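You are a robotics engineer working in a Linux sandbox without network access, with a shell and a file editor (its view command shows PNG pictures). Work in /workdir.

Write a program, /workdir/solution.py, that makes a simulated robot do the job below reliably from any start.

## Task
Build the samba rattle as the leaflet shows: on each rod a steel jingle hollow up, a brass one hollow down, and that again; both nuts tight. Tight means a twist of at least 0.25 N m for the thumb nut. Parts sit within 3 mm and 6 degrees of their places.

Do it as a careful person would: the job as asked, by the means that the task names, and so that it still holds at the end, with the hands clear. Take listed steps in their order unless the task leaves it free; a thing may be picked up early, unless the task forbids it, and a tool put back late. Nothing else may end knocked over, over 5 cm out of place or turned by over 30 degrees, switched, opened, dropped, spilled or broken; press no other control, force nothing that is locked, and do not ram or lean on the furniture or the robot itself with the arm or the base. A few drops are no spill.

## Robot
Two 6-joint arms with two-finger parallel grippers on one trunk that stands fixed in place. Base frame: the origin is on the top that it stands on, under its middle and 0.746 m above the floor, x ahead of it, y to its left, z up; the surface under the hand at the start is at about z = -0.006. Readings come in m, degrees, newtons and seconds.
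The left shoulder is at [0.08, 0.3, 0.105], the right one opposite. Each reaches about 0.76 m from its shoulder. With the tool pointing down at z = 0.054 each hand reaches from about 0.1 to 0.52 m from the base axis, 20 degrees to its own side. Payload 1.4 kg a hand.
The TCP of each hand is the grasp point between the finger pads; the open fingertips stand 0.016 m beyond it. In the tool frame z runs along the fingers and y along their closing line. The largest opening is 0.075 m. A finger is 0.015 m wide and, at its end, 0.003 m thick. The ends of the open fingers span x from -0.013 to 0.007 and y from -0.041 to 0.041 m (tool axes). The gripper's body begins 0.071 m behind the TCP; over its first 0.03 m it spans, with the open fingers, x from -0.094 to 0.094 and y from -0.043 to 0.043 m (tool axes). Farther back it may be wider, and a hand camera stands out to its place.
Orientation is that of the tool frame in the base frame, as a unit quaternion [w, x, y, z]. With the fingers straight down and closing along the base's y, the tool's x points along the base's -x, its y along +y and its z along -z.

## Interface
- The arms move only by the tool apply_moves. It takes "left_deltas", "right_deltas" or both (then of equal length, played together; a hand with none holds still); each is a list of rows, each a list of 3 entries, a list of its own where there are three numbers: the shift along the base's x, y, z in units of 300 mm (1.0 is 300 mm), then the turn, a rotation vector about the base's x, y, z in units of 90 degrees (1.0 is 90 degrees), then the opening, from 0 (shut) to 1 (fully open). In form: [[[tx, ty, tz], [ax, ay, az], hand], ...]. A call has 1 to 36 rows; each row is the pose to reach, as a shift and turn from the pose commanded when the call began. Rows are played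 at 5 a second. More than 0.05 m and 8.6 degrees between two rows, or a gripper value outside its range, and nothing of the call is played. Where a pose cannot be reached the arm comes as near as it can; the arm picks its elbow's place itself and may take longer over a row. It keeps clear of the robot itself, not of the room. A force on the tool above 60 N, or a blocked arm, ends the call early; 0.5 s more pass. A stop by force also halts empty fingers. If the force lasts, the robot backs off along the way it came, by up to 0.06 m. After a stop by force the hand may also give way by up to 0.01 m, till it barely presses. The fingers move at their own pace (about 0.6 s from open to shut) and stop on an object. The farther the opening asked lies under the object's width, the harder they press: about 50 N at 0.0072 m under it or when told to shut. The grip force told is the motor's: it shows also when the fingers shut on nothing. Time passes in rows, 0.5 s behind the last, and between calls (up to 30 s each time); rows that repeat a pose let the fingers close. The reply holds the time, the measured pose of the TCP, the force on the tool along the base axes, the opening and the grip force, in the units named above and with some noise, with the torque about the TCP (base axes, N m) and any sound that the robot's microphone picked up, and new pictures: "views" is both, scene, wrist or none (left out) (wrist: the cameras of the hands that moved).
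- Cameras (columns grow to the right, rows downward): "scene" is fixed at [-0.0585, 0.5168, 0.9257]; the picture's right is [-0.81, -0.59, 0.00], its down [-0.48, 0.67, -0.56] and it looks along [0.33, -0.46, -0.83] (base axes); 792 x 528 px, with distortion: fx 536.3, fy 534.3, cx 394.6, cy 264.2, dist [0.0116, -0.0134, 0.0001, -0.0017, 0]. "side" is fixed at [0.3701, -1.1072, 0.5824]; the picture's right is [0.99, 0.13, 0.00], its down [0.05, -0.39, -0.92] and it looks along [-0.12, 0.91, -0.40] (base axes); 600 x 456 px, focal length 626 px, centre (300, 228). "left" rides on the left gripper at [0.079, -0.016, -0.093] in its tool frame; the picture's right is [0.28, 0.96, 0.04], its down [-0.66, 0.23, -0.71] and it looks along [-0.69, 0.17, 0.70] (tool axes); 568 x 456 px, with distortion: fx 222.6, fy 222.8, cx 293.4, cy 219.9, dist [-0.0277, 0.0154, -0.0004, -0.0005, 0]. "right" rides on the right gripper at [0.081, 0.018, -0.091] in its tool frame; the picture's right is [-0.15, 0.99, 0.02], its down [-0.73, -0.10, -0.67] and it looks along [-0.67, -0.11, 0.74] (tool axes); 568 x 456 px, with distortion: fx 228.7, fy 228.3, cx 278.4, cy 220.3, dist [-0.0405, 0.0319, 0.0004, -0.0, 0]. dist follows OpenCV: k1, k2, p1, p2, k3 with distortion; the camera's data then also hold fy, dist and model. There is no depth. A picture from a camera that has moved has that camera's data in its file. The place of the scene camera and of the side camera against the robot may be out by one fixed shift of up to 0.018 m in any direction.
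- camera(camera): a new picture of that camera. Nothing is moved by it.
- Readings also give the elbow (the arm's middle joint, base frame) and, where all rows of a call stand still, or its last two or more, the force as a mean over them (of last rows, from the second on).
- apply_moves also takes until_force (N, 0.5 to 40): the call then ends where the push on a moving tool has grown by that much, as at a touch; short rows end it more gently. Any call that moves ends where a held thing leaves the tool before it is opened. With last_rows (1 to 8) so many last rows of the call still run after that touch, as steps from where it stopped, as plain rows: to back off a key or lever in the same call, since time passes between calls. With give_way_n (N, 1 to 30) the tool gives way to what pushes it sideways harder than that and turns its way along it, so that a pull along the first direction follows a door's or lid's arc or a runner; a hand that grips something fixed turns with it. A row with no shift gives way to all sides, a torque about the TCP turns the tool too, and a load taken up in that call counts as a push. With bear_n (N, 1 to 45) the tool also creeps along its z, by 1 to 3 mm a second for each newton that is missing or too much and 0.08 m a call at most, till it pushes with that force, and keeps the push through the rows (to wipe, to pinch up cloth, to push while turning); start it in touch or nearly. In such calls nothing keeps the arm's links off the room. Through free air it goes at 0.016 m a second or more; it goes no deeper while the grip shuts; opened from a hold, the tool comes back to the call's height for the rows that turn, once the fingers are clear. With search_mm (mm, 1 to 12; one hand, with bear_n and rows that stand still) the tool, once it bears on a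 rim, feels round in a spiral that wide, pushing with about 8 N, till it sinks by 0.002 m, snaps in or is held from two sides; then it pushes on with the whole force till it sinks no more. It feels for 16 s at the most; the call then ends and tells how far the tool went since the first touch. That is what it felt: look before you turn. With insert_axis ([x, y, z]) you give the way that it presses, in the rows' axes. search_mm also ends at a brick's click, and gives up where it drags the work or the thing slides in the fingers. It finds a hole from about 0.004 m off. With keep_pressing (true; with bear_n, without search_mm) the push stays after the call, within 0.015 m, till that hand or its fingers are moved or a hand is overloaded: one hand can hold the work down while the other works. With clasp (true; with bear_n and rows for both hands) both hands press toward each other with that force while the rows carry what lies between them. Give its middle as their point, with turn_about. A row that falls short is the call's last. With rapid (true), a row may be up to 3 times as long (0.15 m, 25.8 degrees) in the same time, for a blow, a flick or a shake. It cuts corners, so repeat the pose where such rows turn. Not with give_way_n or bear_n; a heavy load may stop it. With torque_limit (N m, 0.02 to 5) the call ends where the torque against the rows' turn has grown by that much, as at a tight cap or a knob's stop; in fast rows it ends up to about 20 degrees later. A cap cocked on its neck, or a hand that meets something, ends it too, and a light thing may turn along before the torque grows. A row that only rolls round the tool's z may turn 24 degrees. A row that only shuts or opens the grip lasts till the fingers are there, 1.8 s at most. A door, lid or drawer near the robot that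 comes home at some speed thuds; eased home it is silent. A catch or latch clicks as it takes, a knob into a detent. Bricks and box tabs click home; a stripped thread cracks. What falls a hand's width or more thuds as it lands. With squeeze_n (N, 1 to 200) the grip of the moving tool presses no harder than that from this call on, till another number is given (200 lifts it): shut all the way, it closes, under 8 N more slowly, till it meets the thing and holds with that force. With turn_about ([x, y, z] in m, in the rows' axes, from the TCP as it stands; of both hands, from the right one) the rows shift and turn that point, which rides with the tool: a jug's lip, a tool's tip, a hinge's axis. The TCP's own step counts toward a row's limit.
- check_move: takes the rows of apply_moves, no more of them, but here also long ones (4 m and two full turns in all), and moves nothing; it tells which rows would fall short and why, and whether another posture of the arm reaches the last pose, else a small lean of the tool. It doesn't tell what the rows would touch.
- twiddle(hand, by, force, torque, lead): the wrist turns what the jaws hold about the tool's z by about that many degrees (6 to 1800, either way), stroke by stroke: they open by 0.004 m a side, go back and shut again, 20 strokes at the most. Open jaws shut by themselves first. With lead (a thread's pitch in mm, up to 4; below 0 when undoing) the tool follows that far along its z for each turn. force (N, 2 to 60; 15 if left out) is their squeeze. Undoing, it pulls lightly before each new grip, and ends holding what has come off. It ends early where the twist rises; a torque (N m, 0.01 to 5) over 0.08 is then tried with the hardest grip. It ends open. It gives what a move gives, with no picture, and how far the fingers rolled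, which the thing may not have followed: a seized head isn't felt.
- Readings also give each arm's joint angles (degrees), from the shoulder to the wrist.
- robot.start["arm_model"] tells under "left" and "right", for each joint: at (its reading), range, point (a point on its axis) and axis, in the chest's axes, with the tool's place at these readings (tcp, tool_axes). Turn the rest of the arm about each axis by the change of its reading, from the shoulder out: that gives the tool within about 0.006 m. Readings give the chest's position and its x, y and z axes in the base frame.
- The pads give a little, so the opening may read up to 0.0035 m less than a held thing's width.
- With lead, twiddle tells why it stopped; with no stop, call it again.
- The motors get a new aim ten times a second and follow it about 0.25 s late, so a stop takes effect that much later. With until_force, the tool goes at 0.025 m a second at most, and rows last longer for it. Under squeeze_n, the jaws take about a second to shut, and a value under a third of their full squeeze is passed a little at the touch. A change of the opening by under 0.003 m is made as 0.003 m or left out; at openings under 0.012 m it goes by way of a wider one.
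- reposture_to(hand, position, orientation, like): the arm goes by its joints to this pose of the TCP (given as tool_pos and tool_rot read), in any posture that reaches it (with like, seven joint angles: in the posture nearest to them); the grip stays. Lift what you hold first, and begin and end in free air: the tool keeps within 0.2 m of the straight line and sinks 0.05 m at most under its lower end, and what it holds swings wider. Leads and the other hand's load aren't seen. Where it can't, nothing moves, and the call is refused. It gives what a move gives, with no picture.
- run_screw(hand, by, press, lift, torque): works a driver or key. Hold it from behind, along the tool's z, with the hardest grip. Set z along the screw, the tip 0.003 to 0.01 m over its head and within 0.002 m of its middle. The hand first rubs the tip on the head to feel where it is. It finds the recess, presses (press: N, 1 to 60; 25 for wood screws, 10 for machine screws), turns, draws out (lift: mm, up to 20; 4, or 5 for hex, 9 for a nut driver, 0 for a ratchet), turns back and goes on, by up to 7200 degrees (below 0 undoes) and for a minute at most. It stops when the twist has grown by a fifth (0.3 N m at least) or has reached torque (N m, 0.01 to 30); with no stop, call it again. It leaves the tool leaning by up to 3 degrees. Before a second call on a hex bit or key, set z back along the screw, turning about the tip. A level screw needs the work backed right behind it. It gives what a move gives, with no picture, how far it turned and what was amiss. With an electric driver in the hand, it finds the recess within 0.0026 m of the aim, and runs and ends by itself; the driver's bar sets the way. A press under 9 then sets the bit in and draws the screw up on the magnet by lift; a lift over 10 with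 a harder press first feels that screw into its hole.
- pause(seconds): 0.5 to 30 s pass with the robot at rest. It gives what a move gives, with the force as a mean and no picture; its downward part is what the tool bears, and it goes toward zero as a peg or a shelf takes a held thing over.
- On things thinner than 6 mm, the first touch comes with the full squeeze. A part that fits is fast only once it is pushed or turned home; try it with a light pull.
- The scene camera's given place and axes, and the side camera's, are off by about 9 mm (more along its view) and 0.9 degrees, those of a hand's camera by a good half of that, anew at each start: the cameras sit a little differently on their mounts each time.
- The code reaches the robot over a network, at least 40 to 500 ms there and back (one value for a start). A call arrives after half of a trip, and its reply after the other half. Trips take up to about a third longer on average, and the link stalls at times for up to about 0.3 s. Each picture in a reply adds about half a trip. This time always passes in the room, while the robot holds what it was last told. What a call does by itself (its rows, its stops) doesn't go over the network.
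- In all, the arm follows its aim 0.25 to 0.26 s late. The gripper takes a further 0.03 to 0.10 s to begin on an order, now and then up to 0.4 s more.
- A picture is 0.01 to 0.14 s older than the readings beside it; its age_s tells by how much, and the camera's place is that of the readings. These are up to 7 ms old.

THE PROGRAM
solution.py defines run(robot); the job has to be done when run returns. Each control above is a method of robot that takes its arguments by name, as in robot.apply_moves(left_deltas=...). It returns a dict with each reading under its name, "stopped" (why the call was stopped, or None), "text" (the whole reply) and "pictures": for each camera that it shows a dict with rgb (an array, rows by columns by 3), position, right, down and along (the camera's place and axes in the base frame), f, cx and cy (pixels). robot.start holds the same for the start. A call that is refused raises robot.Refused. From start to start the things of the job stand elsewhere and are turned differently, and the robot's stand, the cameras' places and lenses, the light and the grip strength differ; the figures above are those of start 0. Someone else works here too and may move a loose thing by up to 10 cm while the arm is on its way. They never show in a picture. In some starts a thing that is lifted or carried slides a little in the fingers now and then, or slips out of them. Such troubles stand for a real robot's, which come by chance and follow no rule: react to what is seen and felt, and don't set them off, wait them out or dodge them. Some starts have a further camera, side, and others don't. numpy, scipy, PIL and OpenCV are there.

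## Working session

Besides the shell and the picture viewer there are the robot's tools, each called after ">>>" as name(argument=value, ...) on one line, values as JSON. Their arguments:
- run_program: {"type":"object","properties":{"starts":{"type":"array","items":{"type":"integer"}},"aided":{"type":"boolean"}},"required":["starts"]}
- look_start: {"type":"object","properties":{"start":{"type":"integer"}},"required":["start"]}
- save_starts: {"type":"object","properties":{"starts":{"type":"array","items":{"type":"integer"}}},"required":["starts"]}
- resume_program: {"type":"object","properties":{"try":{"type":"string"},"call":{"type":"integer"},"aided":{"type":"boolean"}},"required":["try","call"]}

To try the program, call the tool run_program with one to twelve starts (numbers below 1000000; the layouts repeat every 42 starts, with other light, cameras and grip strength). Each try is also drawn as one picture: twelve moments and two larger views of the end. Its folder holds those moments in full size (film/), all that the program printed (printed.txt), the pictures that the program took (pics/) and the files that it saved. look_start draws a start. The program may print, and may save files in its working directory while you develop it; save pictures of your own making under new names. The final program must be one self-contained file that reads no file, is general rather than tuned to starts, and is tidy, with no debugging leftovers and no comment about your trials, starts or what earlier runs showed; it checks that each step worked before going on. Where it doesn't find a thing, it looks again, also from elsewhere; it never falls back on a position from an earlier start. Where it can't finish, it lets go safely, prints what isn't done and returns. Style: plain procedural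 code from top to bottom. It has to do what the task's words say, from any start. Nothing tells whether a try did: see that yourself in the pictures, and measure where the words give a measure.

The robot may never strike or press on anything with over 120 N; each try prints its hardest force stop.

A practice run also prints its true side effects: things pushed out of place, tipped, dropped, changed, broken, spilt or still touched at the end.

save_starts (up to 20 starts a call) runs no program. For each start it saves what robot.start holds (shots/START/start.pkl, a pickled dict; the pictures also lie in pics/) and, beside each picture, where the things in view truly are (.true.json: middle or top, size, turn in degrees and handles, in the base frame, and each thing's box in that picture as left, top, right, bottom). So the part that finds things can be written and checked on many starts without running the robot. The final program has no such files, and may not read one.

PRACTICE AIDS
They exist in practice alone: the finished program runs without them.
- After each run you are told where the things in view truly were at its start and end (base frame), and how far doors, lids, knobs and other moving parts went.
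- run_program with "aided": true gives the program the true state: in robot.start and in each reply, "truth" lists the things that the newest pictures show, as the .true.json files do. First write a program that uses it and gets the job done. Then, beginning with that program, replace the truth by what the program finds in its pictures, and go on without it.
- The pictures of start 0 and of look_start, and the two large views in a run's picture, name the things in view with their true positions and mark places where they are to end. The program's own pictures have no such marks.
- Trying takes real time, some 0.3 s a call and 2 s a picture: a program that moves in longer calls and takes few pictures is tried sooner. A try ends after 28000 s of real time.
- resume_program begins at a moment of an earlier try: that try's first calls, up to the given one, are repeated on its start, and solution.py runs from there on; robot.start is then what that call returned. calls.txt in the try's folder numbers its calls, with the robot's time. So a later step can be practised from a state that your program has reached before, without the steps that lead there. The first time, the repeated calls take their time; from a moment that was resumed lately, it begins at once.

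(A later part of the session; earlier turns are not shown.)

```bash
cd /workdir && cat build.sh && wc -l src/*.py dev/*.py && cat src/10_base.py src/20_arm.py src/30_move.py
```

```text
#!/bin/bash
# ./build.sh final | ./build.sh [dev main files]
cd /workdir
if [ "$1" = final ]; then cat src/*.py | grep -v '# dev$' > solution.py; else cat src/*.py "$@" dev/harness.py > solution.py; fi
python3 -c "import ast;ast.parse(open('/workdir/solution.py').read())"
    92 src/10_base.py
   101 src/20_arm.py
   105 src/30_move.py
   142 src/40_camera.py
   131 src/42_parts.py
    53 src/45_rough.py
    71 src/47_fine.py
    15 src/48_table.py
    95 src/50_find.py
   183 src/60_plan.py
   231 src/70_work.py
   117 src/80_nuts.py
    25 src/90_run.py
    54 dev/ba1.py
   120 dev/ba2.py
    22 dev/e1.py
    27 dev/e2.py
    14 dev/e3.py
     2 dev/ed.py
    72 dev/fingerfit.py
    40 dev/fingerfit2.py
    48 dev/harness.py
    23 dev/ins.py
    32 dev/kin.py
    21 dev/lag.py
    34 dev/lib0.py
    45 dev/lib1.py
     9 dev/m_first.py
    11 dev/m_fric.py
     8 dev/m_nut0.py
    39 dev/m_nut1.py
    24 dev/m_nut2.py
    41 dev/m_nut3.py
    33 dev/m_nut4.py
    12 dev/m_survey.py
    16 dev/mkposes.py
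    18 dev/mont.py
    46 dev/reg.py
    28 dev/replay.py
    20 dev/sk.py
     3 dev/state.py
    32 dev/t0.py
    18 dev/topdown.py
    16 dev/truths.py
    57 dev/vis0.py
  2346 total
"""Build the samba rattle: twelve jingles, two sleeves, the top rail and two thumb nuts.

Lengths are in metres and angles in radians. Poses are 4 x 4 matrices in the base frame,
shifted so that the table top is at z = 0.
"""
from itertools import combinations, product
from types import SimpleNamespace

import cv2
import numpy as np
from scipy.optimize import least_squares, linear_sum_assignment
from scipy.spatial.transform import Rotation

MM = 0.001
DEG = np.pi / 180
UP = np.array([0.0, 0.0, 1.0])


# ---------------------------------------------------------------- poses

def norm(vectors):
    return np.linalg.norm(vectors, axis=-1)


def unit(vectors):
    return vectors / np.maximum(norm(vectors), 1e-12)[..., None]


def rot(vector):
    return cv2.Rodrigues(np.array(vector, float))[0]


def pose(place=(0, 0, 0), axes=np.eye(3)):
    matrix = np.eye(4)
    matrix[:3, :3], matrix[:3, 3] = axes, place
    return matrix


def inverse(frame):
    return pose(-frame[:3, 3] @ frame[:3, :3], frame[:3, :3].T)


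def carry(frame, points):
    return np.asarray(points, float) @ frame[:3, :3].T + frame[:3, 3]


def turn_about(point, vector):
    turn = rot(vector)
    return pose(point - turn @ point, turn)


def nudged(frame, step):
    """The pose shifted by step[:3] and turned about its own origin by step[3:]."""
    return pose(frame[:3, 3] + step[:3], rot(step[3:]) @ frame[:3, :3])


def step_between(first, second):
    turn = Rotation.from_matrix(second[:3, :3] @ first[:3, :3].T).as_rotvec()
    return np.concatenate([second[:3, 3] - first[:3, 3], turn])


def raised(frame, height):
    return pose(UP * height) @ frame


def at_height(frame, height):
    return raised(frame, height - frame[2, 3])


def apart(first, second):
    """The level distance between two poses."""
    return norm(first[:2, 3] - second[:2, 3])


def heading(vector):
    return np.arctan2(vector[1], vector[0])


def wrapped(angle):
    return (angle + np.pi) % (2 * np.pi) - np.pi


def bearing_of(tool):
    """The level direction in which a hand and its camera face."""
    return heading(np.cross(tool[:3, 1], UP))


def lean(frame):
    """The angle between a pose's z axis and the vertical."""
    return np.arccos(np.clip(frame[2, 2], -1, 1))


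# ---------------------------------------------------------------- the arm's model

JOINTS = [0, 1, 3, 4, 5, 6]
FULL_OPENING = 75 * MM
HAND_CENTRE = np.array([-40, 0, -116]) * MM                    # of mass, in the tool frame
SAG = np.array([0, 1.2, 0, 1.6, 2.0, 0]) * DEG                 # per metre of the hand's lever
SLACK = np.array([0, 0.05, 0, 0.18, 0.14, 0.14]) * DEG         # gear play that gravity takes up
BACKLASH = np.array([0.16, 0.03, 0, 0.02, 0.06, 0.05]) * DEG   # gear play that motion takes up
FRICTION = np.array([0.25, 0.58, 0.58, 0.43, 0.47, 0.38]) * DEG  # a joint trails its aim by this
STIFFNESS = np.array([80, 80, 80, 12, 10, 8])                  # N m per radian

# An arm's errors: six joint offsets, then shift and turn of its base, then of its tool.
ERROR_MEAN = np.r_[0, 0.5 * DEG, 0.5 * DEG, np.zeros(7), -1 * DEG, 0, -0.7 * MM, 0, -1.2 * MM, 0, -0.24 * DEG, 0]
ERROR_SPREAD = np.r_[np.array([0.6, 0.6, 0.6, 4, 3, 3]) * DEG, np.full(3, 40 * MM),
                     np.array([0.3, 0.6, 0.01]) * DEG, np.full(3, 0.4 * MM), np.full(3, 0.2 * DEG)]


def read_pose(reply, side):
    w, x, y, z = reply[side + "_tool_rot"]
    return pose(reply[side + "_tool_pos"], Rotation.from_quat([x, y, z, w]).as_matrix())


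def make_arm(robot, side):
    model = robot.start["arm_model"][side]
    chest = pose(robot.start["chest position"], np.array(robot.start["chest axes"]).T)
    tool_axes = Rotation.from_matrix(np.array(model["tool_axes"]).T).as_matrix()
    arm = SimpleNamespace(
        robot=robot, side=side, mirror=1 if side == "left" else -1,
        zero=np.radians(model["at"])[JOINTS], limits=np.radians(model["range"])[JOINTS],
        points=carry(chest, model["point"])[JOINTS],
        axes=unit(np.array(model["axis"])[JOINTS] @ chest[:3, :3].T),
        tool=chest @ pose(model["tcp"], tool_axes),
        errors=ERROR_MEAN.copy(), play=np.zeros(6), drag=np.zeros(6), grip=FULL_OPENING,
        balance=np.float32(1), load=np.zeros((0, 4)))
    arm.joints = arm.zero
    take_readings(arm, robot.start)
    arm.aim = arm.joints
    picture = robot.start["pictures"][side]
    camera_axes = Rotation.from_matrix(np.array([picture["right"], picture["down"], picture["along"]]).T)
    arm.mount = inverse(read_pose(robot.start, side)) @ pose(picture["position"], camera_axes.as_matrix())
    return arm


def chain(arm, joints):
    """The tool's pose and the joints' axes and places for a flawless arm."""
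    link, axes, points = np.eye(4), [], []
    for axis, point, angle in zip(arm.axes, arm.points, joints - arm.zero):
        axes.append(link[:3, :3] @ axis)
        points.append(carry(link, point))
        link = link @ turn_about(point, axis * angle)
    return link @ arm.tool, np.array(axes), np.array(points)


def jacobian(arm, joints, point=(0, 0, 0)):
    """How a point of the tool shifts and how the tool turns with each joint."""
    tool, axes, points = chain(arm, joints)
    return np.vstack([np.cross(axes, carry(tool, point) - points).T, axes.T])


def true_pose(arm, joints, errors=None):
    """Where the tool really is at these joint readings."""
    errors = arm.errors if errors is None else errors
    tool, axes, points = chain(arm, joints)
    reach = carry(tool, HAND_CENTRE) - points
    lever = reach[:, 0] * axes[:, 1] - reach[:, 1] * axes[:, 0]
    bent = joints + errors[:6] + SAG * lever + SLACK * np.tanh(lever / 0.01)
    return nudged(np.eye(4), errors[6:12]) @ chain(arm, bent)[0] @ nudged(np.eye(4), errors[12:])


def tool_now(arm):
    return true_pose(arm, arm.joints + arm.play)


def joints_for(arm, goal, seed=None, margin=0.7 * DEG):
    """The joint readings that put the tool at the goal, or None if it is out of reach."""
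    if seed is None:
        bearing = heading(carry(goal, HAND_CENTRE) - arm.points[0])
        roll = heading(rot(-UP * bearing) @ np.cross(goal[:3, 1], UP))
        seed = np.array([-arm.mirror * bearing, 0.3, 1.5, 1.1, np.pi / 2, arm.mirror * roll])
    joints = seed
    for _ in range(20):
        miss = step_between(true_pose(arm, joints), goal)
        if norm(miss) < 2e-5:
            inside = (joints > arm.limits[:, 0] + margin) & (joints < arm.limits[:, 1] - margin)
            return joints if inside.all() else None
        change = np.linalg.lstsq(jacobian(arm, joints), miss, rcond=1e-3)[0]
        joints = joints + change * min(1, 0.5 / np.abs(change).max())
    return None


def take_readings(arm, reply):
    """Merge the joint angles and the tool pose of a reply, which are rounded differently."""
    joints = np.radians(reply[arm.side + "_joint angles"])[JOINTS]
    weight = np.repeat([1 / (0.1 * MM), 1 / (0.06 * DEG)], 3)
    slope = jacobian(arm, joints) * weight[:, None]
    miss = step_between(chain(arm, joints)[0], read_pose(reply, arm.side)) * weight
    joints = joints + np.linalg.solve(slope.T @ slope + np.eye(6) / (0.04 * DEG) ** 2, slope.T @ miss)
    arm.play = np.clip(arm.play - (joints - arm.joints), -BACKLASH, BACKLASH)
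    arm.joints = joints
    arm.opening = reply[arm.side + "_opening"]
    arm.reply = reply


# ---------------------------------------------------------------- moving

def rows_for(arm, path):
    start = chain(arm, arm.aim)[0]
    steps = [step_between(start, chain(arm, joints)[0]) for joints in path]
    return [[(step[:3] / 0.3).tolist(), (step[3:] / (np.pi / 2)).tolist(), float(arm.grip / FULL_OPENING)]
            for step in steps]


def filled_in(arm, waypoints, stride):
    """A joint path from the present aim through the waypoints, in steps that fit a row."""
    path = [arm.aim]
    for goal in waypoints:
        start = path[-1]
        speeds = np.array([jacobian(arm, joints) @ (goal - start) for joints in np.linspace(start, goal, 3)])
        count = int(max(norm(speeds[:, :3]).max() / stride, norm(speeds[:, 3:]).max() / (8 * DEG))) + 1
        path.extend(np.linspace(start, goal, count + 1)[1:])
    return path[1:]


def follow(arm, waypoints, stride=35 * MM, press=None, **options):
    """Send the arm's aim through these joint angles. False if it was stopped or fell short.

    In touch with something, the tool presses down with so many newtons. In free air, where the
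    joints come to rest tells what else drags on them, and the next aims allow for that.
    """
    aims = [joints + arm.drag - (press or 0) * jacobian(arm, joints)[2] / STIFFNESS for joints in waypoints]
    aims = np.clip(aims, arm.limits[:, 0] + 0.4 * DEG, arm.limits[:, 1] - 0.4 * DEG)
    path = filled_in(arm, aims, stride) + [aims[-1]]
    for part in np.array_split(path, (len(path) + 19) // 20):
        reply = arm.robot.apply_moves(**{arm.side + "_deltas": rows_for(arm, part)}, **options)
        take_readings(arm, reply)
        if reply["stopped"] or "out of reach" in reply["text"]:
            arm.aim = arm.joints
            return False
        arm.aim = part[-1]
    if press is None:
        lag = arm.aim - arm.joints
        arm.drag = np.clip(0.9 * arm.drag, lag - FRICTION, lag + FRICTION).clip(-0.9 * DEG, 0.9 * DEG)
    return True


def lead(change):
    """How far the aim must run ahead for the joints to make this change against their friction."""
    return FRICTION * np.clip(change / (0.15 * DEG), -1, 1)


def straight(arm, goal, stride=12 * MM, **options):
    """Move the tool along a straight line, as far as that is within reach."""
    start, path = tool_now(arm), [arm.joints]
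    step = step_between(start, goal)
    count = int(max(norm(step[:3]) / (15 * MM), norm(step[3:]) / (7 * DEG))) + 1
    for share in np.linspace(0, 1, count + 1)[1:]:
        joints = joints_for(arm, nudged(start, step * share), path[-1], margin=0)
        if joints is None:
            break
        path.append(joints)
    leads = [lead((b - a) * count) for a, b in zip(path, path[1:])] or [0]
    aims = [joints + ahead for joints, ahead in zip(path, leads[:1] + leads)]
    return follow(arm, aims, stride, **options) and len(path) > count


def nudge(arm, change, **options):
    """Change some joints a little, while friction keeps the others still."""
    return follow(arm, [arm.joints + change + FRICTION * np.sign(change)], 4 * MM, **options)


def sink(arm, point, distance):
    """Lower a point of the tool by the shoulder alone, which keeps it best on its line."""
    return nudge(arm, -distance / jacobian(arm, arm.joints, point)[2, 1] * np.eye(6)[1], press=0)


def bring(arm, point, target, tolerance):
    """Bring a point of the tool over a target, and about to its height."""
    axes = tool_now(arm)[:3, :3]
    for _ in range(8):
        miss = target - carry(tool_now(arm), point)
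        if norm(miss[:2]) < tolerance and abs(miss[2]) < 1.5 * MM:
            return True
        if norm(miss[:2]) > 2.5 * MM or abs(miss[2]) > 10 * MM:
            straight(arm, pose(target - axes @ point, axes))
        else:
            levers = jacobian(arm, arm.joints, point)[:3] * [0, 1, 0, 1, 1, 0]
            change = np.linalg.pinv(levers) @ miss
            needed = np.abs(change) * norm(levers.T) > [0, MM, 0, 0.6 * tolerance, 0.6 * tolerance, 0]
            before = arm.joints  # dev
            nudge(arm, change * needed)
            note("nudge", change * needed / DEG, (arm.joints - before) / DEG, arm.drag / DEG)  # dev
    return False


def set_grip(arm, opening):
    arm.grip = float(np.clip(opening, 0, FULL_OPENING))
    follow(arm, [arm.joints] * 3, press=0)


def holding(arm):
    return arm.opening > arm.grip + 2 * MM


def require(condition, trouble):
    if not condition:
        raise RuntimeError(trouble)
```

```bash
cd /workdir && cat src/60_plan.py src/70_work.py
```

```text
# ---------------------------------------------------------------- planning

WIDTH = {"steel": 43.5 * MM, "brass": 43.5 * MM, "sleeve": 17.5 * MM, "rail": 32 * MM, "nut": 25 * MM}
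HELD_AT = {"steel": 7 * MM, "brass": 7 * MM, "sleeve": 6 * MM, "rail": 8 * MM, "nut": 10 * MM}  # along the fingers
MOUTH = {"steel": -5 * MM, "brass": 3.5 * MM, "sleeve": -22.5 * MM, "rail": -5 * MM, "nut": -10 * MM}  # of its hole
PIN_TOP = {"steel": 72.8 * MM, "brass": 72.8 * MM, "sleeve": 87.5 * MM, "rail": 87.5 * MM, "nut": 87.5 * MM}
DEPTH = {"steel": 26 * MM, "brass": 26 * MM, "sleeve": 36 * MM, "rail": 22 * MM, "nut": 8 * MM}  # where it is let go
CARRY_HEIGHT = 150 * MM
PITCHES = np.arange(0, 50, 6) * DEG

# The hand as balls: x, y, z and radius. A finger's y is measured outward from its pad.
FINGER_BALLS = MM * np.array([[5, 1.5, 13, 3], [-3, 1.5, 13, 3], [4, 2, 3, 4], [-12, 2, 3, 4], [3, 3, -9, 5],
                              [-20, 3, -9, 5], [1, 6, -22, 7], [-28, 6, -22, 7], [0, 10, -40, 10], [-20, 10, -40, 10],
                              [-42, 10, -42, 10], [0, 16, -60, 11], [-48, 16, -58, 11]])
BODY_BALLS = MM * np.array([[x, y, -78, 14] for x in (-75, -40, -8) for y in (-42, -14, 14, 42)]
                           + [[-44, 0, -120, 36], [15, 0, -115, 12], [45, 0, -115, 12], [88, 0, -103, 26]])
WRIST_BALLS = MM * np.array([[-100, 0, -190, 36]])
ROBOT_COLUMNS = MM * np.array([[0, 0, 60, 48], [0, 0, 1000, 28], [60, 300, 160, 55], [60, -300, 160, 55]])


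def hand_balls(arm, joints, opening):
    fingers = [(FINGER_BALLS + [0, opening / 2, 0, 0]) * [1, side, 1, 1] for side in (1, -1)]
    balls, tool = np.vstack(fingers + [BODY_BALLS, arm.load]), true_pose(arm, joints)
    wrist = tool @ inverse(chain(arm, joints)[0]) @ chain(arm, joints * [1, 1, 1, 1, 1, 0])[0]
    return np.vstack([carry(tool, balls[:, :3]), carry(wrist, WRIST_BALLS[:, :3])]), np.r_[balls[:, 3], WRIST_BALLS[:, 3]]


def columns_of(kind, place):
    """A part as upright columns: x, y, top and radius."""
    if kind == "frame":
        local = [(x, 18, 19) for x in range(-168, 169, 14)] + [(x, 74, 2) for x in RODS] + [(x, 89, 3) for x in POSTS]
    elif kind == "rail":
        local = [(x, 5, 17) for x in range(-112, 113, 14)]
    else:
        local = {"sleeve": [(0, z, 9) for z in (-22, 0, 22)], "nut": [(0, 8, 13)]}.get(kind, [(0, 3, 22)])
    x, top, radius = MM * np.array(local).T
    return np.c_[carry(place, np.c_[x, 0 * x, top]), radius]


def other_arm(shop, arm):
    return shop.arms[arm is shop.arms[0]]


def obstacles(shop, arm, without=None):
    """The columns that an arm has to keep off: the parts, the robot's stands and the other arm."""
    things = [("frame", shop.frame)] + [(part.kind, part.place) for part in shop.loose if part is not without]
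    things += [(part.kind, shop.frame @ part.place) for part in shop.built if part is not without]
    other = other_arm(shop, arm)
    centres, radii = hand_balls(other, other.rest, 0)
    links = chain(other, other.rest)[2]
    links = np.vstack([links, np.linspace(links[1], links[2], 5), np.linspace(links[2], links[3], 5)])
    return np.vstack([columns_of(*thing) for thing in things]
                     + [ROBOT_COLUMNS, np.c_[centres, radii], np.c_[links + UP * 55 * MM, np.full(len(links), 55 * MM)]])


def crowding(shop, columns, arm, joints, opening):
    """How badly the hand at these joint angles crowds things, walls and leaflet; over 1 it may touch."""
    centres, radii = hand_balls(arm, joints, opening)
    beside = norm(centres[:, None, :2] - columns[:, :2]) - columns[:, 3]
    over = centres[:, 2:] - columns[:, 2]
    gaps = np.hypot(beside.clip(0), over.clip(0)) + np.maximum(beside, over).clip(None, 0)
    room = (gaps.min(axis=1) - radii).min()
    ground = (centres[:, 2] - 1.3 * radii).min()
    walls = (inside_table(shop, centres) - radii + 0.1 * centres[:, 2]).min()
    return max(0, 1 - room / (9 * MM)) ** 2 * 2 + max(0, -ground / (2 * MM)) + max(0, 1 - walls / (25 * MM))


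def hand_pose(point, depth, bearing, pitch):
    """The tool with a point between its fingers, facing along the bearing and reaching out by the pitch."""
    return pose(point, rot(UP * bearing) @ rot([0, np.pi - pitch, 0])) @ pose([0, 0, -depth])


def overhead(arm, tool, height=CARRY_HEIGHT):
    """Joint angles straight above a tool pose, with the hand reaching out as far as that takes."""
    high = at_height(tool, max(height, tool[2, 3]))
    hinge = unit(np.cross(high[:3, 3] - arm.points[0], UP))
    for pitch in np.arange(0, 45, 4) * DEG:
        joints = joints_for(arm, nudged(high, np.r_[0, 0, 0, hinge * pitch]), margin=1.5 * DEG)
        if joints is not None:
            return joints
    return None


def parking(shop, arm):
    """Joint angles with which an arm is out of the other's way, and off the walls."""
    return min([np.array([swing, 0, 92, 85, 90, 0]) * DEG for swing in range(-70, 0, 10)],
               key=lambda joints: crowding(shop, ROBOT_COLUMNS, arm, joints, FULL_OPENING) + 0.1 * joints[0])


def stance_cost(shop, columns, arm, tool, opening, rise):
    """What speaks against a tool pose, and against rising straight up from it."""
    cost = sum(other is arm and norm(step_between(tool, failed) / np.repeat([40 * MM, 25 * DEG], 3)) < 1
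               for other, failed in shop.failed)
    for height in (rise, 0):
        joints = joints_for(arm, raised(tool, height), margin=3 * DEG)
        if joints is None:
            return np.inf
        cost += crowding(shop, columns, arm, joints, opening)
    return cost


def best_stance(shop, columns, arm, kind, place, rise, pitch):
    """The cost and the tool pose of the best way to hold a part at a place, and to rise from there."""
    ahead = heading(place[:3, 3] - arm.points[0])
    if kind == "rail":
        turns = [wrapped(heading(place[:3, 0]) - ahead + half) for half in (0, np.pi)]
    else:
        turns = np.arange(-105, 106, 15) * DEG
    best = np.inf, None
    for turn in sorted(turns, key=abs):
        if 0.25 * turn ** 2 < best[0]:
            tool = hand_pose(place[:3, 3], HELD_AT[kind], ahead + turn, pitch)
            cost = 0.25 * turn ** 2 + stance_cost(shop, columns, arm, tool, WIDTH[kind] + 13 * MM, rise)
            best = min(best, (cost, tool), key=lambda stance: stance[0])
    return best


def plan_move(shop, part, x):
    """The arm and the two tool poses with which to take a part and to leave it on the pin at x."""
    kind, best = part.kind, SimpleNamespace(cost=np.inf)
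    target = shop.frame @ pose([x * MM, 0, PIN_TOP[kind] - DEPTH[kind] - MOUTH[kind]])
    columns = {arm.side: obstacles(shop, arm, without=part) for arm in shop.arms}
    for pitch, arm in product(PITCHES, shop.arms):
        cost = (pitch / (30 * DEG)) ** 2
        if cost < best.cost and max(norm(place[:3, 3] - arm.points[0]) for place in (part.place, target)) < 0.72:
            taking, take = best_stance(shop, columns[arm.side], arm, kind, part.place, 40 * MM, pitch)
            if cost + taking < best.cost:
                leaving, leave = best_stance(shop, columns[arm.side], arm, kind, target, DEPTH[kind] + 12 * MM, pitch)
                if cost + taking + leaving < best.cost:
                    best = SimpleNamespace(cost=cost + taking + leaving, arm=arm, kind=kind, part=part, x=x,
                                           pitch=pitch, take=take, leave=leave)
                    best.dbg = round(pitch / DEG), round(float(taking), 2), round(float(leaving), 2)  # dev
    return best


def next_job(shop, kind, pins):
    """Share the loose parts of a kind out among the pins, and give the easiest of these moves."""
    parts = sorted((part for part in shop.loose if part.kind == kind), key=lambda part: -apart(part.place, shop.frame))
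    require(parts, "it was not found")
    jobs = [[plan_move(shop, part, x) for x in pins] for part in parts[:len(pins)]]
    pairs = linear_sum_assignment([[min(job.cost, 1000) for job in row] for row in jobs])
    job = min((jobs[row][column] for row, column in zip(*pairs)), key=lambda job: job.cost)
    require(job.cost < 1000, "it is out of reach")
    return job


def travel(shop, arm, goal):
    """Go to these joint angles well above the table, by the way that has the most room."""
    columns, start = obstacles(shop, arm), arm.joints
    ways = [[goal], [np.r_[start[0], goal[1:]], goal], [np.r_[goal[0], start[1:]], goal],
            [np.r_[start[0], FOLDED[1:5], start[5]], np.r_[goal[0], FOLDED[1:5], goal[5]], goal]]
    costs = [0.1 * len(way) + max(crowding(shop, columns, arm, joints, arm.grip)
                                  + max(0, CARRY_HEIGHT - 10 * MM - true_pose(arm, joints)[2, 3]) / (10 * MM)
                                  for joints in filled_in(arm, way, 40 * MM)) for way in ways]
    way = ways[np.argmin(costs)]
    return follow(arm, way[:-1] + [goal + lead(goal - start)])


def rise(arm, straight_up=25 * MM):
    """Lift the hand out from among the things, to the height at which it travels."""
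    if tool_now(arm)[2, 3] < CARRY_HEIGHT - 10 * MM:
        straight(arm, raised(tool_now(arm), straight_up))
        path = [overhead(arm, tool_now(arm), height) for height in (90 * MM, 120 * MM, CARRY_HEIGHT)]
        follow(arm, [joints + lead(joints - arm.joints) for joints in path if joints is not None] or [arm.joints])


def park(shop, arm):
    if np.abs(arm.rest - arm.joints).max() > 3 * DEG:
        rise(arm)
        travel(shop, arm, arm.rest)


def come_over(shop, arm, tool, height):
    """Bring the hand to this height over a tool pose."""
    path = [overhead(arm, tool, max(height, level)) for level in (CARRY_HEIGHT, 110 * MM, 0)]
    require(all(joints is not None for joints in path), "the hand cannot get there")
    rise(arm)
    travel(shop, arm, path[0])
    require(apart(tool_now(arm), tool) < 15 * MM, "the hand did not get there")
    if height < CARRY_HEIGHT:
        follow(arm, [joints + lead(joints - arm.joints) for joints in path[1:]])


# ---------------------------------------------------------------- close looks

def see_part(shop, arm, part, most):
    """Look at a loose part again and correct its place by up to so many mm."""
    view = look(arm)
    guess = searched([view], part.kind, [part.place], level_shifts(most, 1))
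    place, support = fitted([view], part.kind, guess, play_of(part.kind, guess))
    note("part", step_between(part.place, place) * SHOW, round(support, 2))  # dev
    sketch(view, (part.kind, place))  # dev
    if support < 0.4:
        shop.empty.append(part.place)
    require(support >= 0.4, "it is not where it was")
    part.place = place


def see_frame(shop, view, most):
    """The frame's pose as this view has it."""
    guess = searched([view], "frame", [shop.frame], level_shifts(most, 1))
    place, support = fitted([view], "frame", guess, leeway(2, 0.5, 0.1, 1))
    note("frame", step_between(shop.frame, place) * SHOW, round(support, 2))  # dev
    sketch(view, ("frame", place))  # dev
    require(support > 0.08, "the frame is not where it was")
    shop.frame = pose(place[:3, 3] * [1, 1, 0], rot(UP * heading(place[:3, 0])))
    return place


def see_held(job, view):
    """Find how the part sits in the fingers, and blank it out of the view."""
    inner = SimpleNamespace(**{**vars(view), "mask": hand_mask(view, holding=True)})
    guesses = [view.tool @ job.grasp @ pose(axes=rot([0, tilt * DEG, 0])) for tilt in (0, -5, 5, -10, 10)]
    guess = searched([inner], job.kind, guesses, level_shifts(8, 1)[:, [0, 2, 1]] @ view.tool[:3, :3].T)
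    spread = np.array([2 * MM, 0.5 * MM, 2 * MM, 1 * DEG, 2 * DEG, (15 if job.kind == "nut" else 0.5) * DEG])
    place, support = fitted([inner], job.kind, guess, spread)
    if support > 0.25:
        job.grasp = inverse(view.tool) @ place
        slide, ray = job.grasp[:3, 3] - job.first_grasp[:3, 3], unit(job.grasp[:3, 3] - job.arm.mount[:3, 3])
        if norm(np.cross(slide, ray)) < 1.5 * MM and job.kind != "rail":
            job.grasp[:3, 3] -= 0.5 * (slide @ ray) * ray    # one picture tells the distance only roughly
    note("held", step_between(job.first_grasp, inverse(view.tool) @ place) * SHOW, round(lean(place) / DEG, 1), round(support, 2))  # dev
    sketch(view, (job.kind, view.tool @ job.grasp))  # dev
    outline = pixels(view, carry(view.tool @ job.grasp, np.clip(BODIES[job.kind][0], -0.08, 0.13)))
    cv2.fillConvexPoly(view.mask, cv2.convexHull(outline.round().astype(np.int32)), 0)


def see_on_pin(shop, view, kind, x, seat):
    """The pose of a part that should be on the pin at x, at its seat or higher up."""
    frame = see_frame(shop, view, 4)
    heights = np.arange(-1, (PIN_TOP[kind] - MOUTH[kind] - seat) / MM)
    guess = searched([view], kind, [frame @ pose([x * MM, 0, seat + up * MM]) for up in heights[::3]],
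                     corners((-1, 0, 1), (-1, 0, 1), (-1, 0, 1)))
    place, support = fitted([view], kind, guess, leeway(0.5, 2, 2, 15 if kind == "nut" else 0.5))
    note("on pin", step_between(frame @ pose([x * MM, 0, seat]), place) * SHOW, round(support, 2))  # dev
    sketch(view, (kind, place))  # dev
    require(support > 0.0, "it is not on the frame")
    return place


# ---------------------------------------------------------------- taking and fitting parts

PECKS = MM * np.array([0, 0, -1.2, 1.2, 0, -2.4, 2.4, -0.6, 0.6, -3.6, 3.6, -1.8, 1.8])   # along the camera's view


def take(shop, job):
    """Pick the part up, and note its pose in the tool frame."""
    arm, part, kind = job.arm, job.part, job.kind
    point = UP * HELD_AT[kind]
    arm.grip = WIDTH[kind] + 30 * MM
    come_over(shop, arm, job.take, job.take[2, 3] + 50 * MM)
    see_part(shop, arm, part, 12)
    arm.grip = WIDTH[kind] + 13 * MM
    job.take = pose(part.place[:3, 3] - carry(job.take, point)) @ job.take
    straight(arm, raised(job.take, 38 * MM))
    bring(arm, point, part.place[:3, 3] + UP * 38 * MM, 2 * MM)
    require(apart(tool_now(arm), job.take) < 4 * MM, "the hand did not get over it")
    straight(arm, job.take, 6 * MM)
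    require(tool_now(arm)[2, 3] < job.take[2, 3] + 8 * MM, "the fingers met something")
    see_part(shop, arm, part, 3)
    bring(arm, point, part.place[:3, 3], 1 * MM)
    set_grip(arm, WIDTH[kind] - 8 * MM)
    require(holding(arm), "the fingers closed on nothing")
    tool = tool_now(arm)
    job.grasp = job.first_grasp = inverse(tool) @ pose(part.place[:3, 3], rot(UP * bearing_of(tool)))
    job.grasp[1, 3] = 0
    note("gripped", round(arm.opening / MM, 1), arm.reply[arm.side + "_grip_force"], job.grasp[:3, 3] / MM)  # dev
    shop.loose = [other for other in shop.loose if other is not part]
    if kind == "rail":
        arm.load = np.c_[carry(job.grasp, corners((-110, -60, 60, 110), [0], [0])), np.full(4, 20 * MM)]
    rise(arm)


def gauge(shop, job, most=2):
    """Measure the held part, and the frame unless the rail hides it."""
    require(holding(job.arm), "it slipped out of the fingers")
    view = look(job.arm)
    see_held(job, view)
    job.mouth = carry(job.grasp, UP * MOUTH[job.kind])
    if job.kind != "rail":
        job.frame = see_frame(shop, view, most)
    job.tip = carry(job.frame, [job.x * MM, 0, PIN_TOP[job.kind]])
    return view


def depth_on_pin(job):
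    return job.tip[2] - carry(tool_now(job.arm), job.mouth)[2]


def hovering(job, gap):
    """The tool pose that has the held part level, with its hole this far over the pin."""
    bearing = bearing_of(job.leave)
    if job.kind == "rail":
        bearing += wrapped(2 * (heading(job.frame[:3, 0]) - bearing)) / 2
    tipped = job.kind == "rail" or lean(inverse(job.first_grasp) @ job.grasp) > 4 * DEG
    upright = (job.grasp if tipped else job.first_grasp)[:3, 2]
    axes = hand_pose(job.tip, 0, bearing, np.arctan2(-upright[0], -upright[2]))[:3, :3]
    return pose(job.tip + UP * gap - axes @ job.mouth, axes)


def line_up(shop, job, aside):
    """Bring the hole close over the pin's tip, or this far aside of where the tip is seen."""
    arm = job.arm
    for _ in range(4):
        tool = gauge(shop, job).tool
        levers = jacobian(arm, arm.joints, job.mouth)
        target = job.tip + aside + levers[:3, 1] / levers[2, 1] * 4 * MM
        miss = target - carry(tool, job.mouth)
        skew = wrapped(2 * (heading(job.frame[:3, 0]) - heading((tool @ job.grasp)[:3, 0]))) / 2 * (job.kind == "rail")
        note("miss", miss / MM, round(skew / DEG, 2))  # dev
        if norm(miss[:2]) < 0.6 * MM and abs(miss[2]) < 2 * MM and abs(skew) < 0.25 * DEG:
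            return
        if abs(skew) > 0.15 * DEG:
            nudge(arm, skew / levers[5, 5] * np.eye(6)[5])
        bring(arm, job.mouth, target, 0.4 * MM)


def thread_on(shop, job):
    """Get the pin's tip into the held part's hole, by light pecks."""
    arm = job.arm
    come_over(shop, arm, job.leave, CARRY_HEIGHT)
    job.frame = shop.frame
    gauge(shop, job, 8)
    ahead = rot(UP * bearing_of(job.leave))
    if job.kind == "rail":
        straight(arm, pose(ahead @ [-95 * MM, -55 * MM * np.sign(arm.mount[1, 3]), 0]) @ hovering(job, 20 * MM))
        job.frame = see_frame(shop, gauge(shop, job), 8)
        job.tip = carry(job.frame, UP * PIN_TOP["rail"])
        straight(arm, hovering(job, 20 * MM))
    straight(arm, hovering(job, 11 * MM))
    error = np.zeros(3)
    for aside in PECKS:
        line_up(shop, job, error + aside * ahead[:, 0])
        sink(arm, job.mouth, 10 * MM - error[2] - depth_on_pin(job))
        ray = job.tip - gauge(shop, job).camera[:3, 3]
        note("sunk", (job.tip - carry(tool_now(arm), job.mouth)) @ ahead / MM, arm.reply[arm.side + "_ft_force"])  # dev
        if depth_on_pin(job) > 5 * MM:
            return
        error = -0.6 * np.clip(depth_on_pin(job), -2 * MM, 2 * MM) * ray / ray[2]
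        sink(arm, job.mouth, -5 * MM)
    require(False, "it did not go on")


def slide_down(job):
    """Lower the threaded part along its pin, with small hops where it catches."""
    arm = job.arm
    bottom = raised(tool_now(arm), depth_on_pin(job) - DEPTH[job.kind])
    for hop in range(12):
        aside = pose(rot(UP * 2.4 * hop) @ [0.4 * MM * np.sqrt(hop), 0, 0])
        if hop:
            straight(arm, aside @ at_height(bottom, tool_now(arm)[2, 3] + 3 * MM), press=0)
        straight(arm, aside @ bottom, 6 * MM, press=1)
        note("down", (job.tip - carry(tool_now(arm), job.mouth)) / MM, arm.reply[arm.side + "_ft_force"])  # dev
        if depth_on_pin(job) > DEPTH[job.kind] - 3 * MM or not holding(arm):
            return


def let_go(arm, kind):
    set_grip(arm, WIDTH[kind] + 13 * MM)
    arm.load = np.zeros((0, 4))
    rise(arm, 45 * MM)


def put_back(shop, job):
    """Lay the held part down where it was taken."""
    arm = job.arm
    come_over(shop, arm, job.take, job.take[2, 3] + 40 * MM)
    straight(arm, raised(job.take, 25 * MM))
    bring(arm, job.grasp[:3, 3], job.part.place[:3, 3] + UP * 25 * MM, 0.5 * MM)
    straight(arm, raised(tool_now(arm), -25 * MM), 4 * MM, press=0, until_force=6)
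    let_go(arm, job.kind)


def look_over(shop):
    """Survey the table again, with the hands that are empty."""
    views = []
    for arm in shop.arms:
        if not holding(arm):
            park(shop, other_arm(shop, arm))
            rise(arm)
            arm.grip, arm.load = FULL_OPENING, np.zeros((0, 4))
            travel(shop, arm, SURVEY[0])
            views += sweep(arm)
    take_stock(shop, views)


def add_part(shop, kind, pins, seat):
    """Put a loose part of this kind on one of the pins, and tell on which."""
    for attempt in range(4):
        job = None
        try:
            job = next_job(shop, kind, pins)
            note("PLAN", kind, job.x, job.arm.side, job.dbg)  # dev
            park(shop, other_arm(shop, job.arm))
            take(shop, job)
            thread_on(shop, job)
            slide_down(job)
            let_go(job.arm, kind)
            see_on_pin(shop, look(job.arm), kind, job.x, seat)
            shop.built.append(SimpleNamespace(kind=kind, place=pose([job.x * MM, 0, seat])))
            return job.x
        except RuntimeError as trouble:
            print(f"{kind}: {trouble}")
            note("TROUBLE", trouble)  # dev
            checkpoint(shop)  # dev
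            if job:
                shop.failed += [(job.arm, job.take), (job.arm, job.leave)]
                if holding(job.arm):
                    put_back(shop, job)
                let_go(job.arm, kind)
            look_over(shop)
    require(False, f"a {kind} could not be fitted")
```

```bash
cd /workdir && cat src/80_nuts.py src/90_run.py dev/harness.py src/50_find.py
```

```text
# ---------------------------------------------------------------- tightening the nuts

TIGHT = 0.45          # N m, with a good margin over what is asked
HANDLE = 158          # mm along the frame
TURNED_AT = 11 * MM   # along the fingers


def plan_hold(shop, arm, x):
    """The tool pose in which shut fingers rest on the handle at x, or None."""
    point, columns = carry(shop.frame, [x * MM, 0, 18 * MM]), obstacles(shop, arm)
    best = 4, None
    for pitch, turn in product(PITCHES, (0, -30 * DEG, 30 * DEG)):
        cost = (pitch / (30 * DEG)) ** 2 + 0.25 * turn ** 2
        if cost < best[0]:
            tool = hand_pose(point, 16 * MM, heading(point - arm.points[0]) + turn, pitch)
            cost += stance_cost(shop, columns, arm, raised(tool, 12 * MM), 0, 20 * MM)
            best = min(best, (cost, tool), key=lambda stance: stance[0])
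    return best[1]


def hold_down(shop, arm, tool):
    """Press on a handle with shut fingers, and stay there."""
    arm.grip = 40 * MM
    come_over(shop, arm, tool, tool[2, 3] + 50 * MM)
    planned = shop.frame
    tool = see_frame(shop, look(arm), 8) @ inverse(planned) @ tool
    arm.grip = 13 * MM
    straight(arm, raised(tool, 12 * MM))
    bring(arm, np.zeros(3), tool[:3, 3] + UP * 10 * MM, 1.5 * MM)
    straight(arm, tool, 4 * MM, press=2)
    arm.rest = arm.joints
    follow(arm, [arm.rest], 4 * MM, press=9)
    note("hold", step_between(tool, tool_now(arm)) * SHOW, arm.reply[arm.side + "_ft_force"])  # dev
    require(norm(tool_now(arm)[:3, 3] - tool[:3, 3]) < 7 * MM, "the other hand did not come to rest on the handle")


def plan_strokes(shop, arm, nut):
    """The pitch and the first and last bearing of the widest clockwise stroke that has room."""
    centre, columns = carry(shop.frame, nut.place[:3, 3]), obstacles(shop, arm, without=nut)
    bearings = heading(centre - arm.points[0]) + np.arange(90, -91, -15) * DEG
    best = 0, None
    for pitch in PITCHES:
        free = [stance_cost(shop, columns, arm, hand_pose(centre + UP * 8 * MM, TURNED_AT, bearing, pitch),
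                            40 * MM, 8 * MM) < 0.8 for bearing in bearings]
        for first, last in combinations(range(len(bearings)), 2):
            worth = (last - first) * np.cos(1.5 * pitch)
            if all(free[first:last + 1]) and worth > best[0]:
                best = worth, SimpleNamespace(arm=arm, pitch=pitch, first=bearings[first], last=bearings[last])
    return best[1]


def swing(stroke, centre, start, end, **options):
    """Turn the hand about the vertical through a point, from one bearing to another."""
    arm, path = stroke.arm, [stroke.arm.joints]
    for bearing in np.linspace(start, end, int(abs(end - start) / (7 * DEG)) + 2):
        path.append(joints_for(arm, hand_pose(centre, TURNED_AT, bearing, stroke.pitch), path[-1], margin=-2 * DEG))
        require(path[-1] is not None, "the hand cannot turn there")
    ways = np.gradient(path[1:], axis=0)
    return follow(arm, [joints + lead(3 * way) for joints, way in zip(path[1:], ways)], **options)


def wind(stroke, centre, press):
    """Turn the gripped nut through one stroke, slowly where it resists. Gives the bearing reached and the twist."""
    arm, bearing, slowly, twist = stroke.arm, stroke.first, True, 0
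    idle = arm.reply[arm.side + "_torque"][2]
    while bearing > stroke.last and twist < TIGHT:
        goal = max(bearing - 3 * DEG, stroke.last) if slowly else stroke.last
        went = swing(stroke, centre, bearing, goal, press=press, torque_limit=1 if slowly else 0.2)
        lag = wrapped(bearing_of(tool_now(arm)) - goal)
        twist = min(arm.reply[arm.side + "_torque"][2] - idle, 1.2 * STIFFNESS[5] * lag) if went else 0
        bearing, slowly = goal if went else goal + lag, twist > 0.15 or not went
        note("wind", round((stroke.first - bearing) / DEG), went, round(lag / DEG, 1), round(arm.reply[arm.side + "_torque"][2] - idle, 2), arm.reply["left_ft_force"], arm.reply["right_ft_force"], round(arm.opening / MM, 1))  # dev
    return bearing + wrapped(bearing_of(tool_now(arm)) - bearing), twist


def tighten(shop, nut):
    """Screw a nut down until it is tight, while the other hand holds the frame by its far handle."""
    x, seat = nut.place[0, 3] / MM, nut.place[2, 3]
    arm = shop.arms[bool(x * shop.frame[1, 0] < 0)]
    helper = other_arm(shop, arm)
    hold = plan_hold(shop, helper, -np.sign(x) * HANDLE)
    if not plan_strokes(shop, arm, nut):
        arm, helper, hold = helper, arm, None
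    if hold is None:
        park(shop, helper)
    else:
        park(shop, arm)
        hold_down(shop, helper, hold)
    stroke = plan_strokes(shop, arm, nut)
    require(stroke, "there is no room to turn it")
    note("STROKE", x, arm.side, hold is not None, round(stroke.pitch / DEG), round((stroke.first - stroke.last) / DEG))  # dev
    arm.grip = WIDTH["nut"] + 15 * MM
    come_over(shop, arm, hand_pose(carry(shop.frame, nut.place[:3, 3]), TURNED_AT, stroke.first, stroke.pitch), 135 * MM)
    centre = see_on_pin(shop, look(arm), "nut", x, seat)[:3, 3]
    for height in (22 * MM, 3 * MM):
        straight(arm, hand_pose(centre + UP * height, TURNED_AT, stroke.first, stroke.pitch))
    for _ in range(int(10 * 2 * np.pi / (stroke.first - stroke.last))):
        centre = see_on_pin(shop, look(arm), "nut", x, seat)[:3, 3]
        bring(arm, UP * TURNED_AT, centre, 1.2 * MM)
        set_grip(arm, WIDTH["nut"] - 9 * MM)
        require(holding(arm), "the fingers closed on nothing")
        bearing, twist = wind(stroke, centre, 18 if hold is None else 3)
        set_grip(arm, WIDTH["nut"] + 15 * MM)
        if twist >= TIGHT:
            require(centre[2] < seat + 3 * MM, "it jams before it is down")
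            return
        swing(stroke, centre + UP * 2 * MM, bearing, stroke.first)
    require(False, "it turns without getting tight")


def clear_away(shop):
    """Take both hands off the work, the one that is higher first."""
    for arm in sorted(shop.arms, key=lambda arm: -tool_now(arm)[2, 3]):
        arm.rest = parking(shop, arm)
        park(shop, arm)


# ---------------------------------------------------------------- the job

# The leaflet's steps: the kind of part, the pins that each get one, and the height at which it sits.
STEPS = [("steel", RODS, 22.3 * MM), ("brass", RODS, 23.3 * MM), ("steel", RODS, 33 * MM), ("brass", RODS, 34 * MM),
         ("sleeve", POSTS, 40 * MM), ("rail", [0], 67.5 * MM), ("nut", POSTS, 82.8 * MM)]


def run(robot):
    shop = survey(robot)
    try:
        for kind, pins, seat in STEPS:
            checkpoint(shop)  # dev
            pins = list(pins)
            while pins:
                pins.remove(add_part(shop, kind, pins, seat))
        for nut in shop.built[-2:]:
            checkpoint(shop)  # dev
            tighten(shop, nut)
            clear_away(shop)
        print("The rattle is built and both nuts are tight.")
    except RuntimeError as trouble:
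        print(f"Not finished: {trouble}.")
        clear_away(shop)


# ---- dev harness
import pickle as _pk, time as _tm
_LOG=[]
class _Rec:
    def __init__(s,r):
        s._r=r;s.start=r.start;s.Refused=r.Refused;s.n=0;s._note('start',{},r.start)
    def _note(s,name,kw,r):
        _LOG.append((name,kw,{k:(v if k!='pictures' else {c:{a:b for a,b in p.items() if a!='rgb'} for c,p in v.items()}) for k,v in r.items()}))
    def __getattr__(s,name):
        if name.startswith('__'): raise AttributeError(name)
        def f(**kw):
            s.n+=1
            try: r=getattr(s._r,name)(**kw)
            except s.Refused as e:
                _LOG.append((name,kw,{'refused':str(e),'pictures':{}}));raise
            s._note(name,kw,r)
            if r.get('stopped') or 'out of reach' in r['text']: note('!!',name,r.get('stopped'),[v for k,v in r.items() if 'out of reach' in k])
            for k,v in r.items():
                if 'sound' in k or 'heard' in k: note('!! sound',v)
            return r
        return f
_run=run
def run(robot):
    global _R
    _R=_Rec(robot)
    try: _run(_R)
    finally:
        if type(robot).__name__!='Replay': _pk.dump(_LOG,open('log.pkl','wb'))
        print('cpu',round(_tm.process_time()))
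SHOW=np.repeat([1e3,1/DEG],3)
np.set_printoptions(precision=2,suppress=True,linewidth=200)
def note(*a): print(_R.n,*a,file=open('notes.txt','a'))
def sketch(view,*things):
    _LOG[-1][2]['sketch']=(view.arm.side,view.camera,view.tool,view.opening,view.joints,_LOG[-1][2].get('sketch',[()])[-1]+things)
def checkpoint(shop):
    for a in shop.arms: a.robot=None
    shop.robot=None;rep=[a.reply for a in shop.arms]
    for a in shop.arms: a.reply={k:v for k,v in a.reply.items() if k!='pictures'}
    _pk.dump(shop,open(f'shop{_R.n}.pkl','wb'));note('checkpoint')
    for a in shop.arms: a.robot=_R
    shop.robot=_R
def restore(robot):
    import zlib,base64
    shop=_pk.loads(zlib.decompress(base64.b64decode(_STATE)));shop.robot=robot;shop.table=shop.table.astype(np.float32)*0.004
    for a in shop.arms: a.robot=robot
    return shop


# ---------------------------------------------------------------- finding things

SURVEY = DEG * np.array([
    [0, 0, 88, 85, 90, 0], [-20, -12, 104, 76, 90, 20], [-20, -10, 98, 85, 80, 110], [45, -5, 92, 85, 80, 95],
    [45, 12, 78, 84, 100, 30], [55, -12, 100, 78, 90, -5], [70, 0, 88, 85, 80, -50], [55, 0, 88, 85, 105, -110],
    [15, 0, 88, 85, 105, -115], [-10, -5, 92, 85, 78, -85], [25, 5, 80, 82, 90, -25], [0, 5, 82, 85, 100, 50],
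    [0, -24, 110, 85, 90, 0]])
FOLDED = DEG * np.array([-20, -12, 100, 85, 90, 0])


def best_views(views, place, count=5):
    """The nearest views that show this place."""
    around = carry(pose(place[:3, 3]), ring(16, 0, count=6))[None]
    showing = [view for view in views if sample(view.mask, pixels(view, around)).all()]
    return sorted(showing, key=lambda view: norm(view.camera[:3, 3] - place[:3, 3]))[:count]


def inside_table(shop, points):
    return sample(shop.table, ((np.atleast_2d(points) - MAP[0, 0])[None, :, :2] / CELL).clip(0, [540, 940]))[0]


def resting_poses(kind, place):
    poses = [place]
    if kind in ("sleeve", "nut"):
        poses.append(raised(place, 8 * MM))
    if kind == "sleeve":
        poses += [at_height(place, 8.7 * MM) @ pose(axes=rot(UP * turn * DEG) @ rot([0, np.pi / 2, 0]))
                  for turn in range(0, 180, 15)]
    return poses


def play_of(kind, place):
    """How far a resting part may be from where it is guessed."""
    if lean(place) > 45 * DEG:
        return np.array([1.5 * MM, 3 * MM, 3 * MM, 8 * DEG, 0.5 * DEG, 0.1 * DEG])
    return leeway(3, 1.5, 2 if kind in ("steel", "brass") else 0.2, 15 if kind == "nut" else 2)


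def find(shop, views, kind, count):
    """The poses of up to so many loose parts of a kind."""
    found = []
    for place in candidates(views, kind, shop.table > -25 * MM):
        near = best_views(views, place, 8 if kind in ("frame", "rail") else 5)
        if near and all(apart(place, other) > 18 * MM for _, other in found):
            guess = searched(near, kind, resting_poses(kind, place), level_shifts(24 if kind == "sleeve" else 6))
            place, support = fitted(near, kind, guess, play_of(kind, guess))
            note("find", kind, place[:3, 3] / MM, round(lean(place) / DEG), round(support, 2))  # dev
            if support > 0.4:
                found.append((support - 0.2 * sum(apart(place, other) < 8 * MM for other in shop.empty), place))
    places = [shop.frame @ part.place for part in shop.built if kind != "frame"]
    taken = len(places)
    for _, place in sorted(found, key=lambda item: -item[0]):
        if all(apart(place, other) > 18 * MM for other in places):
            places.append(place)
    return places[taken:taken + count]


def take_stock(shop, views):
    """Find the frame and all the parts that are still to go on it."""
    for place in find(shop, views, "frame", 1):
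        shop.frame = place if place[:3, 0] @ shop.frame[:3, 0] > 0 else place @ pose(axes=rot(UP * np.pi))
    missing = {kind: count - sum(part.kind == kind for part in shop.built) for kind, count in COUNT.items()}
    shop.loose = [SimpleNamespace(kind=kind, place=place)
                  for kind, count in missing.items() if count for place in find(shop, views, kind, count)]


def sweep(arm):
    """Pictures of the table all round one arm."""
    views = []
    for joints in SURVEY:
        follow(arm, [joints])
        views.append(look(arm))
    follow(arm, [FOLDED])
    return views


def survey(robot):
    """Look over the table with both hands, learn the arms' errors and find all the parts."""
    arms = [make_arm(robot, side) for side in ("left", "right")]
    views = [make_view(arm, robot.start["pictures"][arm.side]) for arm in arms]
    follow(arms[1], [SURVEY[0], FOLDED])
    for arm in arms:
        views += sweep(arm)
        own = [view for view in views if view.arm is arm]
        find_mount(arm, own)
        rough_calibration(arm, own)
    fine_calibration(arms, views)
    shop = SimpleNamespace(robot=robot, arms=arms, frame=pose(axes=rot(UP * np.pi / 2)), built=[], empty=[], failed=[],
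                           table=table_map(views, candidates(views, "rail")[0][:3, 3]))
    take_stock(shop, views)
    for arm in arms:
        arm.rest = parking(shop, arm)
    return shop
```

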